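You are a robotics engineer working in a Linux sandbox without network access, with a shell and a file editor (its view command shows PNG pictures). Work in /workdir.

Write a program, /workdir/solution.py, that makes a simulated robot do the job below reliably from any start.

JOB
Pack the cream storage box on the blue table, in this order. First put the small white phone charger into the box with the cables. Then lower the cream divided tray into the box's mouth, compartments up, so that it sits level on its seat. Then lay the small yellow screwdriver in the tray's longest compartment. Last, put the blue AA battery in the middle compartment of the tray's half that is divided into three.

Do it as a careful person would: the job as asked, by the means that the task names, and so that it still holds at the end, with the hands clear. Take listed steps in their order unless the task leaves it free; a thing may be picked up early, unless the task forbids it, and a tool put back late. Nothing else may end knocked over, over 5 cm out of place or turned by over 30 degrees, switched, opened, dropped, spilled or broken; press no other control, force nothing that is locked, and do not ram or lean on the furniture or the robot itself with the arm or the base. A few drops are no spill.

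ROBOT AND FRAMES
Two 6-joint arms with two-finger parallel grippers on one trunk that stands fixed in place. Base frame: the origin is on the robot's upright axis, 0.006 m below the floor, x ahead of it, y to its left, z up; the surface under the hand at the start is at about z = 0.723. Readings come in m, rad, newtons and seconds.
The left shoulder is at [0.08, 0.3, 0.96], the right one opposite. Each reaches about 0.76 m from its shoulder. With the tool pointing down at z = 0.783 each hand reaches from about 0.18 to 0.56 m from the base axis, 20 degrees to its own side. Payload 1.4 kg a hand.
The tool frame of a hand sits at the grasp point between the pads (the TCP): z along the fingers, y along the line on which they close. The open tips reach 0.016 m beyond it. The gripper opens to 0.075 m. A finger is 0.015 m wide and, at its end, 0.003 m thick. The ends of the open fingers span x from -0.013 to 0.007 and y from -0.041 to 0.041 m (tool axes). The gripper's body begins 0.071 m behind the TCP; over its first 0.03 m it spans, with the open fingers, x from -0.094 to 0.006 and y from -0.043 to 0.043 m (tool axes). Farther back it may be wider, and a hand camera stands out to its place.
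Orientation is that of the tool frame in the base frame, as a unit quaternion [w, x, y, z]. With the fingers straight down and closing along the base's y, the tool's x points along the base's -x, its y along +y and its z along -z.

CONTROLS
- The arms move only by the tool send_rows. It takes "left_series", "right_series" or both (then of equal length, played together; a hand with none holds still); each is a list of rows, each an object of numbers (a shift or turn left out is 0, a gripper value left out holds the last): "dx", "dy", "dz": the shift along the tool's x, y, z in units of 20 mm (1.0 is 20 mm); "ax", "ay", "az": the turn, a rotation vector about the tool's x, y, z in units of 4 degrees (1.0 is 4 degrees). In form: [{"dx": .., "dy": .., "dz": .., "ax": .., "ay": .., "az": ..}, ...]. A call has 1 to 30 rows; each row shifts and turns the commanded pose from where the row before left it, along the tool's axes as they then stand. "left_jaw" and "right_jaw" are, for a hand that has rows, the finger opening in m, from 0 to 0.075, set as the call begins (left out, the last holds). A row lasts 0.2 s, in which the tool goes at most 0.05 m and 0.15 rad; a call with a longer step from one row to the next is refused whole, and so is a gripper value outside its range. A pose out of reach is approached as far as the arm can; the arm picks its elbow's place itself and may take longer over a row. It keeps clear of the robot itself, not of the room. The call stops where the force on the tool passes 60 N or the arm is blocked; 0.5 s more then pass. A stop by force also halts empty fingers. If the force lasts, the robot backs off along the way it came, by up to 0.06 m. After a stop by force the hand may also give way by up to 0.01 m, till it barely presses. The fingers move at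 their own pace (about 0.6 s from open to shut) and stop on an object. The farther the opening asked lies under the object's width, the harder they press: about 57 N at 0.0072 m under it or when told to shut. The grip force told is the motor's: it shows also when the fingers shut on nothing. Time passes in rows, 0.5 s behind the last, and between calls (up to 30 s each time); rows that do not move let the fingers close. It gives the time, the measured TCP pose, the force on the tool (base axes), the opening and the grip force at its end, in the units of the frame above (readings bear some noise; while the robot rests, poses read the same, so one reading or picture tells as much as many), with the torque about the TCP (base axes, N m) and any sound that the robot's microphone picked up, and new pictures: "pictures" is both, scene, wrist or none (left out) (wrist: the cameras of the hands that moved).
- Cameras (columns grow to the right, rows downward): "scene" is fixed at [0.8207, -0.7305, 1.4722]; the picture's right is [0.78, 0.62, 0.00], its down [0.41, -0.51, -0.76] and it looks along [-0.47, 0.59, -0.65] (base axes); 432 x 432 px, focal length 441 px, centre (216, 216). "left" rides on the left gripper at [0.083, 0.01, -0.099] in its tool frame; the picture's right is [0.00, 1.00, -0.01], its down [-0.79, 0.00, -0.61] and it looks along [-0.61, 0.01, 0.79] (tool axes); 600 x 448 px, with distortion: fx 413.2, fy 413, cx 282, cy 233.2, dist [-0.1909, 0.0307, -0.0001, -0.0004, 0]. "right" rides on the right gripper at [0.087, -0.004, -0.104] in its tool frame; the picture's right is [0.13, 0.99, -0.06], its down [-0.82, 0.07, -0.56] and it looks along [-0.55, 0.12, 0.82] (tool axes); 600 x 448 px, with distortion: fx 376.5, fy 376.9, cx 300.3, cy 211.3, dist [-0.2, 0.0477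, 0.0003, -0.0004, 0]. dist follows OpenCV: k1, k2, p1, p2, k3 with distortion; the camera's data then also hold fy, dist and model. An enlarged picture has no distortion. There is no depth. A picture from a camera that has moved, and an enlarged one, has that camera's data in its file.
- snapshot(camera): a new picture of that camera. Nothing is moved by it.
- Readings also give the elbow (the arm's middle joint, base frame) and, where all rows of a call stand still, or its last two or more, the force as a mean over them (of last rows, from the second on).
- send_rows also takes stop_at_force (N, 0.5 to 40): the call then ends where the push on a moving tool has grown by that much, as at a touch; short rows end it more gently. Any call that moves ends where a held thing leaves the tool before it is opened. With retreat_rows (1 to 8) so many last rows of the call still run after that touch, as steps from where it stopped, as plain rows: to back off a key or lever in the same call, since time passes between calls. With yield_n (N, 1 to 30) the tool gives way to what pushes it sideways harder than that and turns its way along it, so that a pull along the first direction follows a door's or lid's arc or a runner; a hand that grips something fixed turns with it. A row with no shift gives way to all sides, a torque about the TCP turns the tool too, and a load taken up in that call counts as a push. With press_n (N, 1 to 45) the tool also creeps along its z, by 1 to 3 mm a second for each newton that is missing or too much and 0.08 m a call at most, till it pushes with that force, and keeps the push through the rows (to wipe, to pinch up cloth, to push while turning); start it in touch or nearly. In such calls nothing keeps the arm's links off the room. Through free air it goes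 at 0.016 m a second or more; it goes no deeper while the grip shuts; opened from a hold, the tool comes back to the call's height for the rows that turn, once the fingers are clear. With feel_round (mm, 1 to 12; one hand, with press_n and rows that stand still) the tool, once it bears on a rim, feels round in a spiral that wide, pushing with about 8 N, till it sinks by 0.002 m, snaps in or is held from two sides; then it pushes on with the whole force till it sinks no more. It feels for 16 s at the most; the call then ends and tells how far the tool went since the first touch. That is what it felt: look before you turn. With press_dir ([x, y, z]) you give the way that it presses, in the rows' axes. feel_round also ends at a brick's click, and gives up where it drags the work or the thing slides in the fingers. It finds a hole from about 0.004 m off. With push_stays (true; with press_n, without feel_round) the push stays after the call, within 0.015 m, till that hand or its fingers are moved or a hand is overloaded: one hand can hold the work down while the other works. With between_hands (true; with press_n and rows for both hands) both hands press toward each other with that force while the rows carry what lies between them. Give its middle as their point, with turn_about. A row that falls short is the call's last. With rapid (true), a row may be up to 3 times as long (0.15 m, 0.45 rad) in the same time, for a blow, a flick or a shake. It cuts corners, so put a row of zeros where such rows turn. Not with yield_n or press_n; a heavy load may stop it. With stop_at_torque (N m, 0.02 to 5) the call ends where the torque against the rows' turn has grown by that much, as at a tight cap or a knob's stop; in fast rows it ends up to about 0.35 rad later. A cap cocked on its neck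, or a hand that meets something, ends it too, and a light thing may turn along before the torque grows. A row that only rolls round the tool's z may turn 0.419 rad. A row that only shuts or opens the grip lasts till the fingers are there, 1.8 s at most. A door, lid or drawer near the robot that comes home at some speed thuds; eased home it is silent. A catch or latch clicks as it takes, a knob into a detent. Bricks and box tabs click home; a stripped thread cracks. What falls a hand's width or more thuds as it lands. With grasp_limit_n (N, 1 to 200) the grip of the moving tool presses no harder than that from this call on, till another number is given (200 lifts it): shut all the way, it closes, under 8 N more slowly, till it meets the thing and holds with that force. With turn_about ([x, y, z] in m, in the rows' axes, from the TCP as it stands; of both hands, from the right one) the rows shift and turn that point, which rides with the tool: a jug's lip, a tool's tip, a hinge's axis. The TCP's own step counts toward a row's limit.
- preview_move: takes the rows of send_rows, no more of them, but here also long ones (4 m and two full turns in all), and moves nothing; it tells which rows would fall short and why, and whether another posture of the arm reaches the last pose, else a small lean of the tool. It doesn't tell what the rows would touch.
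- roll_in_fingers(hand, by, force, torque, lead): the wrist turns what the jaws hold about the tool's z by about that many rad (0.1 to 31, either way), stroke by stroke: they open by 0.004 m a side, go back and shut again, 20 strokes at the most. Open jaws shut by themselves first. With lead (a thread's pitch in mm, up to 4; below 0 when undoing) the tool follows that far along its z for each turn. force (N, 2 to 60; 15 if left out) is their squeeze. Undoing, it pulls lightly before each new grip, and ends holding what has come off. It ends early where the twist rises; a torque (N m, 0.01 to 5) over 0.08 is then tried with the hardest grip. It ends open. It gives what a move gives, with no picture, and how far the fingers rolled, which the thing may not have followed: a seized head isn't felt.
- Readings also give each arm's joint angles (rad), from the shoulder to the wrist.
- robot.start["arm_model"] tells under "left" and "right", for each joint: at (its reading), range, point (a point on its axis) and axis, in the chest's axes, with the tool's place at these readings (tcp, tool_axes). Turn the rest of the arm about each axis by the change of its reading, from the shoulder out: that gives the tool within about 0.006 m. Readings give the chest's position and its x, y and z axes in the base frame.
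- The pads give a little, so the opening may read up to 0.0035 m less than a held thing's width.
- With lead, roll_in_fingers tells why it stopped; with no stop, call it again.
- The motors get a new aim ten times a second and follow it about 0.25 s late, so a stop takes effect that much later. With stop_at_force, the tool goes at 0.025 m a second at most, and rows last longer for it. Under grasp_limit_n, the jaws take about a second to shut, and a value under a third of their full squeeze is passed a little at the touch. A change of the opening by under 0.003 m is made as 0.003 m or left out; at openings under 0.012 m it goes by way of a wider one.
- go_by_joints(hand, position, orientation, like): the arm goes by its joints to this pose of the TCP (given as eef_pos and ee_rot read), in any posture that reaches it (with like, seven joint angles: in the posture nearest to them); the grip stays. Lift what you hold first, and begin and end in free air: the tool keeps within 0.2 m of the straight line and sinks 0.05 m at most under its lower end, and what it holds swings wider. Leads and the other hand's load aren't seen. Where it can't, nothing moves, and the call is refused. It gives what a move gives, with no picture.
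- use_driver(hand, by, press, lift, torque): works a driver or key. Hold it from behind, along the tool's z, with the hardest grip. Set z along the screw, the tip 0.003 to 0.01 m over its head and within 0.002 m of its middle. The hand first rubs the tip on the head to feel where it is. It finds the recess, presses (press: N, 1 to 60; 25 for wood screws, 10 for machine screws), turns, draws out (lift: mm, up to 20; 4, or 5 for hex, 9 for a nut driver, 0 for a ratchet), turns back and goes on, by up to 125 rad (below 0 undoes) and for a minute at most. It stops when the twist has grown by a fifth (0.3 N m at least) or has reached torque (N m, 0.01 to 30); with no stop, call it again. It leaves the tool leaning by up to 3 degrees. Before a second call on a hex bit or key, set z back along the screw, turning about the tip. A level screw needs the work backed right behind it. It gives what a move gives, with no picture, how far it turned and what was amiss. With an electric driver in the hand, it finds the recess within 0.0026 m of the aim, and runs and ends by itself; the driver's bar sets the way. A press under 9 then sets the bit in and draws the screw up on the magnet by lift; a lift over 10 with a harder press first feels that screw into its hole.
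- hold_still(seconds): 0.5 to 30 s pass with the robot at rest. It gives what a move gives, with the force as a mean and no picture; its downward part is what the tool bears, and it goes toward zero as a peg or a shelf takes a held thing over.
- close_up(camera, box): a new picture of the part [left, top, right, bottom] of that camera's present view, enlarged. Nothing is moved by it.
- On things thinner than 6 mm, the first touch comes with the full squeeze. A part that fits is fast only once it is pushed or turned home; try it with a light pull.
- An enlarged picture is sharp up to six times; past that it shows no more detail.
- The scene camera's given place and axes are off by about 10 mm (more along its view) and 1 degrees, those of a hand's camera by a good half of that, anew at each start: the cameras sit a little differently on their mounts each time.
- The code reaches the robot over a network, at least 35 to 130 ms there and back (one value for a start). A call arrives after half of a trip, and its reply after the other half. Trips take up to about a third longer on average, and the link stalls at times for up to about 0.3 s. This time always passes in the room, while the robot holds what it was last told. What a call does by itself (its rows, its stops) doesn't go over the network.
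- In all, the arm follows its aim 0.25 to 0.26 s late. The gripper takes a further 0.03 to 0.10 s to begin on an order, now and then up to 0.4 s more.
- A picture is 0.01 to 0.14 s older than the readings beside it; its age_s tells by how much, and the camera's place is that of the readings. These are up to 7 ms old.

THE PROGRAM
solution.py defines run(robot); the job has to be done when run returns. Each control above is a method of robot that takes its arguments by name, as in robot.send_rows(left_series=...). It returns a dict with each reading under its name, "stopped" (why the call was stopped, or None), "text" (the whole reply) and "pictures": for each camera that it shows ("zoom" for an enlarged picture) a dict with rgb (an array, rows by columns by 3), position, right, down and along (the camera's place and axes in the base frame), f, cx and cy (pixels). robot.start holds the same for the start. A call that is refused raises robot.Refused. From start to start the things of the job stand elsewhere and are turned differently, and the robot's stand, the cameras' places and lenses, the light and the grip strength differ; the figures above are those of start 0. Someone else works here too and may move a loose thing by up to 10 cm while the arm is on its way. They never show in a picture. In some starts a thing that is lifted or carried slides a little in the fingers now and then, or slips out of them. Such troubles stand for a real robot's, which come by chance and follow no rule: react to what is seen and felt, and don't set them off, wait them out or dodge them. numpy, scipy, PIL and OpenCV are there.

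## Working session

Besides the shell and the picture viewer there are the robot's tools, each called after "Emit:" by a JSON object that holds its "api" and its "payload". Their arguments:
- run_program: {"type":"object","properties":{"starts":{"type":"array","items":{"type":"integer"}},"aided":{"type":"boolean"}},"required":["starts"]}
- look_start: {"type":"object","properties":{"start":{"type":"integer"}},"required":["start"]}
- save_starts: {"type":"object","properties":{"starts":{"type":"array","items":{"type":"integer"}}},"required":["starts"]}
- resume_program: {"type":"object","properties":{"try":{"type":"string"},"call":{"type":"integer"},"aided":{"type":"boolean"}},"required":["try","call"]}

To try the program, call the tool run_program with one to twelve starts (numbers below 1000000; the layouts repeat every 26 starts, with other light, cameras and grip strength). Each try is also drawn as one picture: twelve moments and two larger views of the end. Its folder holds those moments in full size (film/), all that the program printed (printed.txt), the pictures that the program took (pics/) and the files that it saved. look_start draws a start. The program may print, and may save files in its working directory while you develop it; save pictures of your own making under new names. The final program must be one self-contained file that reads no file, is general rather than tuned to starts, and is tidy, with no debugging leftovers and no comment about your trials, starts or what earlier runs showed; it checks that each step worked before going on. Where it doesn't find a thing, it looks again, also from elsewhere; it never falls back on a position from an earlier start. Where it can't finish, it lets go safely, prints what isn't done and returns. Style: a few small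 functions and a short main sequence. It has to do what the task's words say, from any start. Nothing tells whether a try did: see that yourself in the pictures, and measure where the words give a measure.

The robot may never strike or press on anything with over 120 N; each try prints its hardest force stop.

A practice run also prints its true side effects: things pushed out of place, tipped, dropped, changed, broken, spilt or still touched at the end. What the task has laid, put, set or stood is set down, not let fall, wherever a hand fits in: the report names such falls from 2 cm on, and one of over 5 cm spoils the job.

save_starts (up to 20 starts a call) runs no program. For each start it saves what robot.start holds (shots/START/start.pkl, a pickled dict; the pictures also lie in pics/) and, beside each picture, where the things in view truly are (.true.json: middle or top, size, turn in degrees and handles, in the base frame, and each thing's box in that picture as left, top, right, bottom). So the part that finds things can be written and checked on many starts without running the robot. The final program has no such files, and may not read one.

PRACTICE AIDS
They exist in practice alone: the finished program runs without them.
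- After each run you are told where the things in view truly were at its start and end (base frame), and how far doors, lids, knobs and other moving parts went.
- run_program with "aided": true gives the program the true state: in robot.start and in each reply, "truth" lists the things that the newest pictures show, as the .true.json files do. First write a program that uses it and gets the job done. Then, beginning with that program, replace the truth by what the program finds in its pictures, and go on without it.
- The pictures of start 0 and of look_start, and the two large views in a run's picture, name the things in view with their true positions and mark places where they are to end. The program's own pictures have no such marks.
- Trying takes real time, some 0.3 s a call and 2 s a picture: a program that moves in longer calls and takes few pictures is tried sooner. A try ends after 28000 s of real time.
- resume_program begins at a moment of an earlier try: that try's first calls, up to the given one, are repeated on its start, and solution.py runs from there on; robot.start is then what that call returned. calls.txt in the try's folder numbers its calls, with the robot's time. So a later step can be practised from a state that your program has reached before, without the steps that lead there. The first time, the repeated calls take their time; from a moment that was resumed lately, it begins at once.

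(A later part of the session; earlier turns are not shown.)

View /workdir/v/a.png

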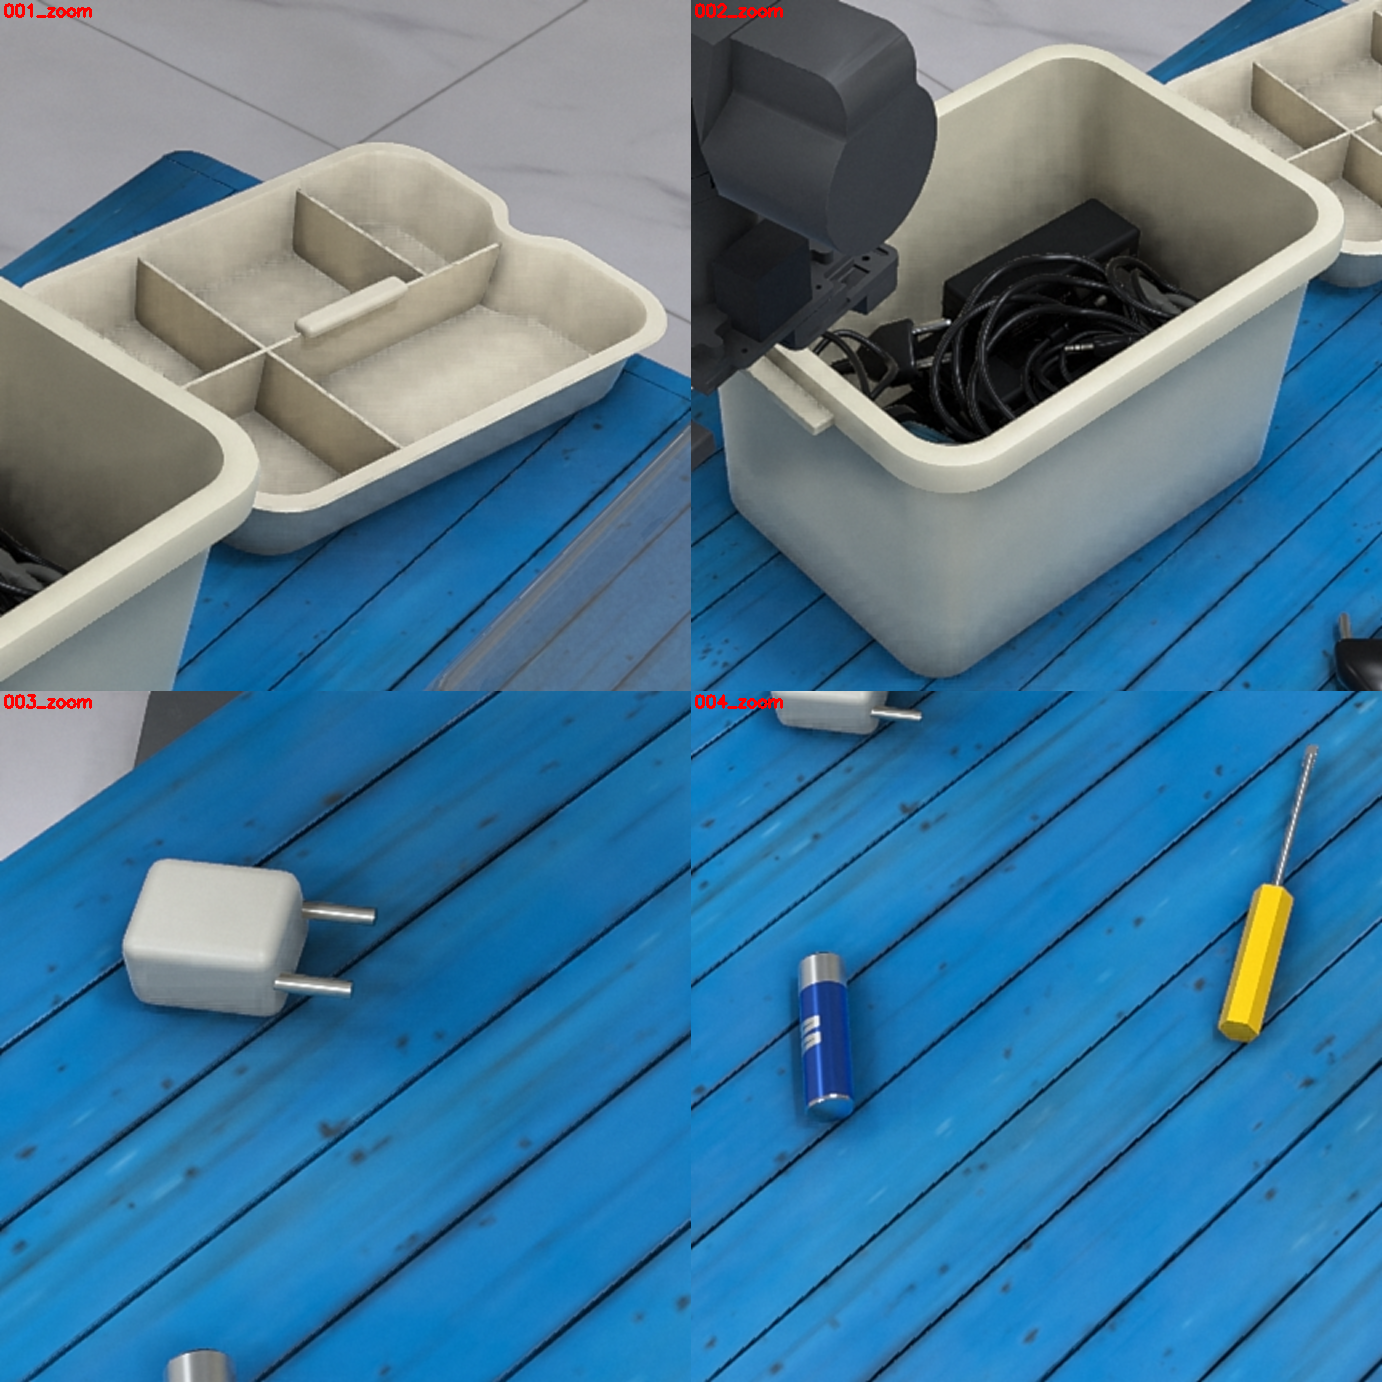

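View /workdir/v/b.png

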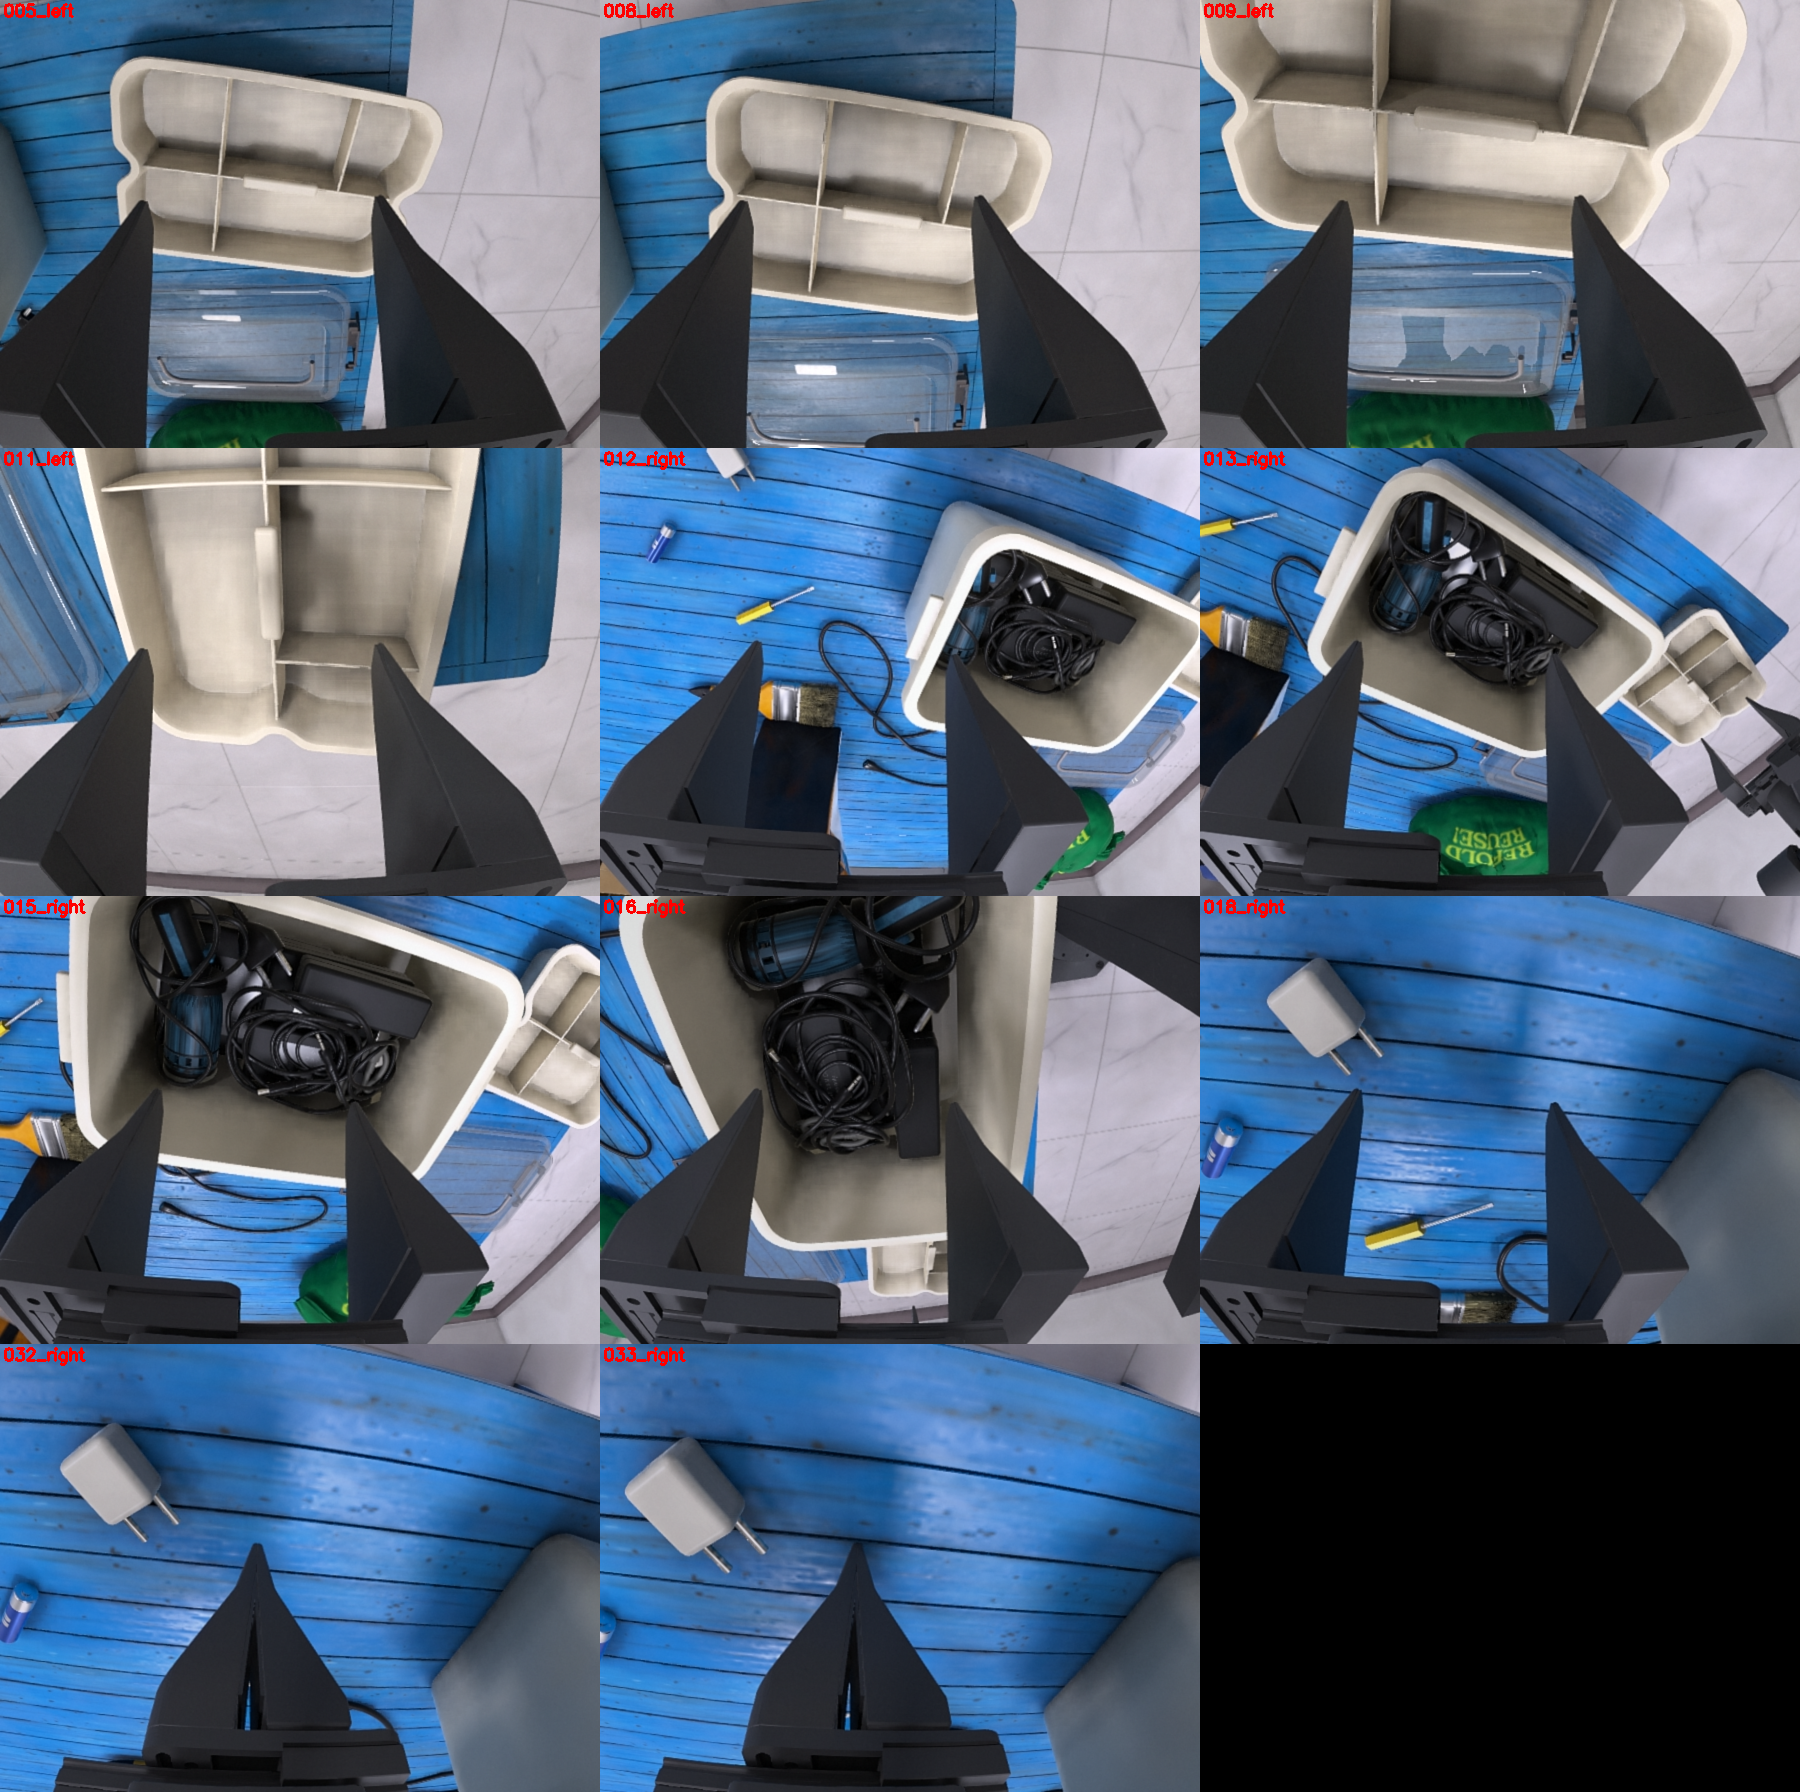

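```bash
cd /workdir
python3 -c "
import pickle
L=pickle.load(open('runs/003_start0/log.pkl','rb'))
for i in (7,11):
    print([l for l in L[i]['text'].split('\n') if not l.startswith(('chest','time'))][-4:], L[i]['left_joint angles'],L[i]['right_joint angles'], list(L[i].keys())[-6:])
import numpy as np
from scipy.spatial.transform import Rotation as Rot
for s in range(12):
    d=pickle.load(open(f'shots/{s}/start.pkl','rb'))
    o=''
    for h in ('left','right'):
        q=d[h+'_ee_rot'];R=Rot.from_quat(q[1:]+q[:1]).as_matrix();p=d['pictures'][h]
        o+=f\"{np.round(R.T@(p['position']-d[h+'_eef_pos']),3)} {np.round(R.T@p['along'],2)} {p['f']} {p['rgb'].shape[:2]} {p['dist'][0]} | \"
    print(o)
"; head -14 runs/003_start0/calls.txt | cut -c1-200
```

```text
['right_gripper_force: 0.0', 'right_joint angles: [-0.007, 0.466, 0.0, 1.63, 1.059, 1.564, -0.005]', 'right_elbow: [0.199, -0.3011, 1.196]', "left joints allow a turn about the tool's z of: [2.094, -2.094]"] [0.188, 0.82, 0.0, 0.965, 1.524, 1.569, 0.014] [-0.007, 0.466, 0.0, 1.63, 1.059, 1.564, -0.005] ['right_elbow', "left joints allow a turn about the tool's z of", 'chest position', 'chest axes', 'truth', 'pictures']
['right_joint angles: [0.346, 0.517, 0.0, 1.086, 1.525, 1.569, 0.051]', 'right_elbow: [0.2021, -0.249, 1.1891]', 'right hand out of reach, approached as far as the arm can: row 6 (row 6: joint 4 at its end (1 is at the shoulder); short by 0.026 m and 0.052 rad)', "right joints allow a turn about the tool's z of: [2.094, -2.094]"] [0.075, 0.653, 0.0, 1.538, 0.791, 1.555, 1.29] [0.346, 0.517, 0.0, 1.086, 1.525, 1.569, 0.051] ['right hand out of reach, approached as far as the arm can', "right joints allow a turn about the tool's z of", 'chest position', 'chest axes', 'truth', 'pictures']
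[ 0.083  0.01  -0.099] [-0.61  0.01  0.79] 413.2 (448, 600) -0.1909 | [ 0.088 -0.005 -0.105] [-0.55  0.12  0.82] 376.5 (448, 600) -0.2 | 
[ 0.079  0.001 -0.101] [-0.66 -0.1   0.75] 408.8 (448, 600) -0.2 | [ 0.079 -0.012 -0.1  ] [-0.57  0.01  0.82] 399.2 (448, 600) -0.1698 | 
[ 0.085  0.007 -0.105] [-0.58 -0.07  0.81] 388.1 (448, 600) -0.1605 | [ 0.08  -0.002 -0.101] [-0.58  0.07  0.82] 379.9 (448, 600) -0.2 | 
[ 0.083  0.002 -0.103] [-0.57 -0.09  0.81] 379.9 (448, 600) -0.1572 | [ 0.078 -0.005 -0.102] [-0.62  0.06  0.78] 391.1 (448, 600) -0.1899 | 
[ 0.08   0.012 -0.1  ] [-0.57 -0.11  0.82] 377.2 (448, 600) -0.195 | [ 0.08  -0.006 -0.101] [-0.56  0.03  0.83] 415.9 (448, 600) -0.1722 | 
[ 0.079  0.011 -0.102] [-0.57  0.01  0.82] 353.8 (448, 600) -0.1667 | [ 0.084 -0.006 -0.102] [-0.59  0.03  0.8 ] 378.2 (448, 600) -0.1821 | 
[ 0.087  0.008 -0.104] [-0.66 -0.02  0.75] 416.1 (448, 600) -0.1574 | [ 0.08  -0.008 -0.101] [-0.59  0.07  0.81] 382.6 (448, 600) -0.2 | 
[ 0.079  0.004 -0.101] [-0.58 -0.11  0.81] 378.8 (448, 600) -0.1999 | [ 0.081 -0.008 -0.099] [-0.57  0.06  0.82] 388.5 (448, 600) -0.2 | 
[ 0.084  0.006 -0.099] [-0.62 -0.04  0.78] 366.7 (448, 600) -0.1665 | [ 0.088 -0.009 -0.103] [-0.59  0.03  0.8 ] 377.4 (448, 600) -0.1611 | 
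[ 0.083  0.003 -0.103] [-0.63  0.    0.77] 376.7 (448, 600) -0.2 | [ 0.079 -0.008 -0.1  ] [-0.56  0.11  0.82] 383.0 (448, 600) -0.1917 | 
[ 0.08   0.014 -0.101] [-0.67 -0.01  0.74] 383.5 (448, 600) -0.2 | [ 0.077 -0.01  -0.102] [-0.67  0.05  0.74] 374.6 (448, 600) -0.1859 | 
[ 0.087  0.003 -0.104] [-0.64 -0.06  0.77] 356.2 (448, 600) -0.1627 | [ 0.079 -0.002 -0.101] [-0.54  0.11  0.83] 372.6 (448, 600) -0.1561 | 
1 0.1 s close_up
2 0.1 s close_up
3 0.2 s close_up
4 0.2 s close_up
5 1.4 s send_rows
6 2.2 s send_rows
7 2.9 s send_rows
8 3.9 s send_rows
9 5.4 s send_rows
10 8.3 s send_rows
11 9.7 s send_rows
12 11.5 s send_rows
13 12.6 s send_rows
14 15.4 s send_rows
```

```bash
cd /workdir; mkdir -p parts; cat > parts/p1_base.py <<'E'
"""Packs the storage box: charger in, tray on its seat, screwdriver and battery in the tray."""
import itertools

import cv2
import numpy as np
from scipy import ndimage
from scipy.optimize import least_squares
from scipy.spatial.transform import Rotation

UP = np.array([0.0, 0.0, 1.0])


class Unfinished(Exception):
    """A step cannot be completed."""


# ---------------------------------------------------------------- poses (4 x 4 matrices)

def pose(position=(0, 0, 0), rotation=None):
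    out = np.eye(4)
    out[:3, 3] = position
    if rotation is not None:
        out[:3, :3] = rotation
    return out


def turn(axis, angle):
    i, j = {"x": (1, 2), "y": (2, 0), "z": (0, 1)}[axis]
    out = np.eye(4)
    out[i, i] = out[j, j] = np.cos(angle)
    out[j, i] = np.sin(angle)
    out[i, j] = -out[j, i]
    return out


def twist(vector):
    return pose(vector[:3], cv2.Rodrigues(np.array(vector[3:6], float))[0])


def rotvec(frame):
    return Rotation.from_matrix(frame[:3, :3]).as_rotvec()


def inv(frame):
    return np.linalg.inv(frame)


def apply(frame, points):
    return np.asarray(points, float) @ frame[:3, :3].T + frame[:3, 3]


def shifted(frame, offset):
    return pose(offset) @ frame


def yaw_of(frame):
    return np.arctan2(frame[1, 0], frame[0, 0])


def wrap(angle, period=2 * np.pi):
    return (angle + period / 2) % period - period / 2


def tool_pose(position, heading, lean=0.0, side=0.0):
    """Fingers down, the camera looking along the heading; lean tips them forward, side to the left."""
    return pose(position) @ turn("z", heading) @ turn("x", side) @ turn("y", np.pi - lean)

E
cat > parts/p2_kin.py <<'E'

# ---------------------------------------------------------------- arm kinematics

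UPPER_ARM, FOREARM, FOREARM_BEND, WRIST_LINK, SHOULDER_OFFSET = 0.264, 0.2522, 0.2402, 0.0741, 0.02
WRIST_IN_TOOL = np.array([-0.0443, 0.0, -0.166])
JOINT_LOW = np.array([-2.4, -1.2, 0.42, -1.49, -1.45, -2.02])
JOINT_HIGH = np.array([2.4, 2.0, 2.75, 1.49, 1.45, 2.02])


def joints_for(root, tool):
    """Swing, shoulder, elbow, wrist pitch, wrist yaw and roll for a tool pose; root is on the swing axis."""
    wrist = apply(tool, WRIST_IN_TOOL) - root
    swing = np.arctan2(wrist[1], wrist[0])
    local = turn("z", -swing) @ tool
    lean, side = np.arctan2(local[0, 2], -local[2, 2]), np.arcsin(np.clip(local[1, 2], -1, 1))
    roll = yaw_of(turn("y", -np.pi) @ turn("x", -side) @ turn("y", lean) @ local)
    out = np.hypot(*wrist[:2]) - SHOULDER_OFFSET - WRIST_LINK * np.sin(lean)
    rise = wrist[2] + WRIST_LINK * np.cos(lean)
    cosine = (out ** 2 + rise ** 2 - UPPER_ARM ** 2 - FOREARM ** 2) / (2 * UPPER_ARM * FOREARM)
    bend = np.arccos(np.clip(cosine, -1, 1))
    shoulder = np.arctan2(out, rise) - np.arctan2(FOREARM * np.sin(bend), UPPER_ARM + FOREARM * np.cos(bend))
    elbow = bend + FOREARM_BEND
    return np.array([swing, shoulder, elbow, np.pi - lean - shoulder - elbow, side, roll])


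def chain_for(root, joints):
    """The tool pose for these joints, and the places of the elbow and the two wrist joints."""
    swing, shoulder, elbow, pitch, side, roll = joints
    plane = pose(root) @ turn("z", swing)
    angles = np.cumsum([shoulder, elbow - FOREARM_BEND, pitch + FOREARM_BEND])
    links = np.c_[np.sin(angles), np.zeros(3), np.cos(angles)] * [[UPPER_ARM], [FOREARM], [WRIST_LINK]]
    places = apply(plane, np.cumsum(links, axis=0) + [SHOULDER_OFFSET, 0, 0])
    frame = turn("z", swing) @ turn("y", angles[2] - np.pi) @ turn("x", side) @ turn("y", np.pi) @ turn("z", roll)
    return pose(places[2]) @ frame @ pose(-WRIST_IN_TOOL), places


def slack(joints):
    """How far the nearest joint is from its limit; below zero the pose is out of reach."""
    return min((joints - JOINT_LOW).min(), (JOINT_HIGH - joints).min())

E
cat > t1.py <<'E'
exec(open('parts/p1_base.py').read()+open('parts/p2_kin.py').read())
import pickle
np.set_printoptions(precision=4,suppress=True,linewidth=160)
L=pickle.load(open('runs/003_start0/log.pkl','rb'))
for r in L[4:17:2]+[pickle.load(open('shots/4/start.pkl','rb')),pickle.load(open('shots/5/start.pkl','rb'))]:
  for h,s in (('left',1),('right',-1)):
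    q=r[h+'_ee_rot'];T=pose(r[h+'_eef_pos'],Rotation.from_quat(q[1:]+q[:1]).as_matrix())
    root=np.array([.06,.3*s,.96]);j=joints_for(root,T);F,pl=chain_for(root,j)
    print(h[0],j,r[h+'_joint angles'],np.abs(F-T).max().round(5),pl[0]-r[h+'_elbow'])
E
python3 t1.py
```

```text
l [-0.1844  0.5423  1.3257  1.2676  0.0006 -0.0122] [0.185, 0.543, 0.0, 1.325, 1.271, 1.571, 0.012] 0.0 [-0.0004  0.      0.0001]
r [-0.0052  0.4689  1.6281  1.0586  0.0059 -0.0033] [-0.007, 0.466, 0.0, 1.63, 1.059, 1.564, -0.005] 0.0 [ 0.0003  0.0004 -0.0005]
l [-0.1848  0.5432  1.3238  1.2686  0.0006 -0.0126] [0.185, 0.543, 0.0, 1.325, 1.269, 1.571, 0.012] 0.0 [-0.0002 -0.0001 -0.    ]
r [-0.0052  0.4689  1.6281  1.0586  0.0059 -0.0033] [-0.007, 0.466, 0.0, 1.63, 1.059, 1.564, -0.005] 0.0 [ 0.0003  0.0004 -0.0005]
l [-0.179   0.7758  1.2876  0.9175  0.0005 -0.0021] [0.178, 0.773, 0.0, 1.292, 0.916, 1.571, 0.002] 0.0 [ 0.0005 -0.0005 -0.0005]
r [-0.0055  0.4689  1.6281  1.0586  0.0059 -0.0035] [-0.007, 0.466, 0.0, 1.63, 1.059, 1.564, -0.005] 0.0 [ 0.0003  0.0003 -0.0005]
l [-0.0753  0.6541  1.5361  0.7921 -0.0151 -1.2893] [0.075, 0.653, 0.0, 1.538, 0.791, 1.555, 1.29] 0.0 [ 0.0003  0.0003 -0.0005]
r [-0.0027  0.3758  1.3268  1.457   0.006  -0.0028] [-0.003, 0.374, 0.0, 1.328, 1.457, 1.564, -0.003] 0.0 [ 0.0009 -0.0002 -0.0002]
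l [-0.0753  0.6541  1.5361  0.7921 -0.0151 -1.2893] [0.075, 0.653, 0.0, 1.538, 0.791, 1.555, 1.29] 0.0 [ 0.0003  0.0003 -0.0005]
r [0.3379 0.7712 0.8661 1.5017 0.0012 0.3839] [0.339, 0.77, 0.0, 0.867, 1.501, 1.569, 0.386] 0.0 [ 0.0005 -0.0004 -0.0008]
l [-0.0753  0.6541  1.5361  0.7921 -0.0151 -1.2893] [0.075, 0.653, 0.0, 1.538, 0.791, 1.555, 1.29] 0.0 [ 0.0003  0.0003 -0.0005]
r [-0.1319  0.3276  1.5785  1.2397  0.0016 -0.0839] [-0.133, 0.325, 0.0, 1.581, 1.239, 1.571, -0.084] 0.0 [0.0009 0.0001 0.0001]
l [-0.0753  0.6541  1.5361  0.7921 -0.0151 -1.2893] [0.075, 0.653, 0.0, 1.538, 0.791, 1.555, 1.29] 0.0 [ 0.0003  0.0003 -0.0005]
r [-0.189   0.6012  1.9516  0.5787 -0.0004 -0.1331] [-0.188, 0.6, 0.0, 1.951, 0.579, 1.571, -0.134] 0.0 [ 0.0002  0.0002 -0.0003]
l [-0.6837  0.1302  1.484   1.5255  0.0041 -0.6777] [0.684, 0.129, 0.0, 1.484, 1.527, 1.574, 0.679] 0.0 [-0.     -0.0004 -0.0001]
r [ 0.0048  0.4686  1.628   1.043  -0.006  -0.0052] [0.005, 0.468, 0.0, 1.628, 1.044, 1.578, -0.005] 0.0 [ 0.0003 -0.0002 -0.0005]
l [0.0019 0.4657 1.6269 1.0469 0.006  0.0059] [-0.002, 0.464, 0.0, 1.628, 1.047, 1.576, -0.005] 0.0 [ 0.0005  0.0004 -0.0002]
r [-0.6698  0.4898  1.586   1.0527 -0.0101 -0.6678] [-0.67, 0.489, 0.0, 1.587, 1.052, 1.581, -0.668] 0.0 [-0.     -0.0005 -0.    ]
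```

```bash
cd /workdir
cat > parts/x_collect.py <<'E'
import pickle
LOG=[]
class Arm:
    def __init__(s,robot,name):
        s.robot,s.name=robot,name
        s.sign=1 if name=='left' else -1
        s.root=np.array([.06,.3*s.sign,.96]); s.read(robot.start); s.aim=s.at.copy()
    def read(s,r):
        q=r[s.name+'_ee_rot']; s.at=pose(r[s.name+'_eef_pos'],Rotation.from_quat(np.roll(q,-1)).as_matrix())
    def go(s,T,tag=None,**k):
        a,b=joints_for(s.root,s.aim),joints_for(s.root,T)
        if slack(b)<0: print('unreach',tag,b); return
        n=1
        while True:
            P=[s.aim]+[chain_for(s.root,a+(b-a)*(i+1)/n)[0] for i in range(n)]
            D=[inv(p)@q for p,q in zip(P,P[1:])]
            if max(max(np.linalg.norm(d[:3,3])/.04,np.linalg.norm(rotvec(d))/.14) for d in D)<=1: break
            n+=1
        rows=[dict(zip('dx dy dz ax ay az'.split(),map(float,np.r_[d[:3,3]/.02,np.degrees(rotvec(d))/4]))) for d in D]
        for i in range(0,n,30):
            r=s.robot.send_rows(**{s.name+'_series':rows[i:i+30]},pictures='wrist' if tag and i+30>=n else 'none',**k)
        s.aim=T; s.read(r)
        if tag: LOG.append((tag,r))
        print(tag,np.round((s.at[:3,3]-T[:3,3])*1000),np.round(np.degrees(rotvec(s.at@inv(T))),1),r['stopped'],[l for l in r['text'].split('\n') if 'reach' in l])
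def run(robot):
    L,R=Arm(robot,'left'),Arm(robot,'right')
    T={t['name']:t for t in robot.start['truth']}
    LOG.append(('start',robot.start))
    d=np.radians
    for a in (L,R):
        if a.at[2,3]<0.95: a.go(shifted(a.aim,[0,0,.06]))
        a.go(tool_pose([.30,.36*a.sign,1.02],d(10)*a.sign,d(3)),a.name+'_s0')
    for a in (L,R):
        a.go(tool_pose([.42,.32*a.sign,1.06],d(0)*a.sign,d(15)),a.name+'_s1')
        a.go(tool_pose([.33,.13*a.sign,1.15],d(-45)*a.sign,d(27)),a.name+'_s2')
        a.go(tool_pose([.27,.42*a.sign,1.08],d(20)*a.sign,d(15)))
    r=robot.snapshot(camera='scene'); LOG.append(('scene',r))
    for tag,r in LOG: T.update({t['name']:t for t in r['truth']})
    c=r['pictures']['scene']
    seat=T["tray seat in the storage box's mouth"]
    def zoom(p,rad,tag):
        v=np.array(p)-c['position']; z=v@c['along']; u=c['cx']+c['f']*(v@c['right'])/z; w=c['cy']+c['f']*(v@c['down'])/z; h=c['f']*rad/z
        u,w=np.clip([u,w],h,432-h)
        LOG.append((tag,robot.close_up(camera='scene',box=[int(u-h),int(w-h),int(u+h),int(w+h)])))
    zoom(seat['top'],.21,'z_box'); zoom(T['divided tray']['centre'],.18,'z_tray'); zoom([.47,-.33,.75],.26,'z_small')
    tr=T['divided tray']; tz=tr['foot_top_z'][0]; top=seat['top'][2]+.036
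    def best(a,p,h):
        for lean in range(0,50,5):
            P=tool_pose(p,h,d(lean))
            if slack(joints_for(a.root,P))>0: return P
        return P
    def head(a,p): return np.arctan2(p[1]-a.root[1],p[0]-a.root[0])
    p=np.array(tr['centre']); h=head(L,p)
    L.go(best(L,p+[.03,0,.2],h),'left_t0')
    L.go(best(L,p+[0,0,.15],h),'left_t1')
    L.go(best(L,p+[0,0,.07],h),'left_t2')
    L.go(best(L,p+[0,0,.07],h-1.2),'left_t3')
    L.go(best(L,p+[0,0,.2],h-1.2),'left_t4')
    L.go(best(L,p+[0,0,.2],h+1.2),'left_t5')
    for a in (L,R):
        a.go(tool_pose([.35,.25*a.sign,1.1],0,d(20)))
        p=np.array(seat['top']); h=head(a,p); p[2]=top
        a.go(best(a,p+[0,0,.16],h),a.name+'_b0')
        a.go(best(a,p+[0,0,.08],h),a.name+'_b1')
        a.go(best(a,p+[0,0,.08],h+a.sign*.6),a.name+'_b2')
        a.go(best(a,p+[0,0,.08],h-a.sign*.6),a.name+'_b3')
        a.go(tool_pose([.35,.25*a.sign,1.1],0,d(20)))
        a.go(tool_pose([.27,.42*a.sign,1.08],d(20)*a.sign,d(15)))
    for n in ('phone charger','small screwdriver','aa battery'):
        if n in T:
            p=np.array(T[n]['centre']); h=head(R,p)
            R.go(best(R,p+[0,0,.21],h),'right_h_'+n.split()[1])
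    pickle.dump(LOG,open('log.pkl','wb'))
E
cat parts/p1_base.py parts/p2_kin.py parts/x_collect.py > solution.py
```

```text
(no output)
```

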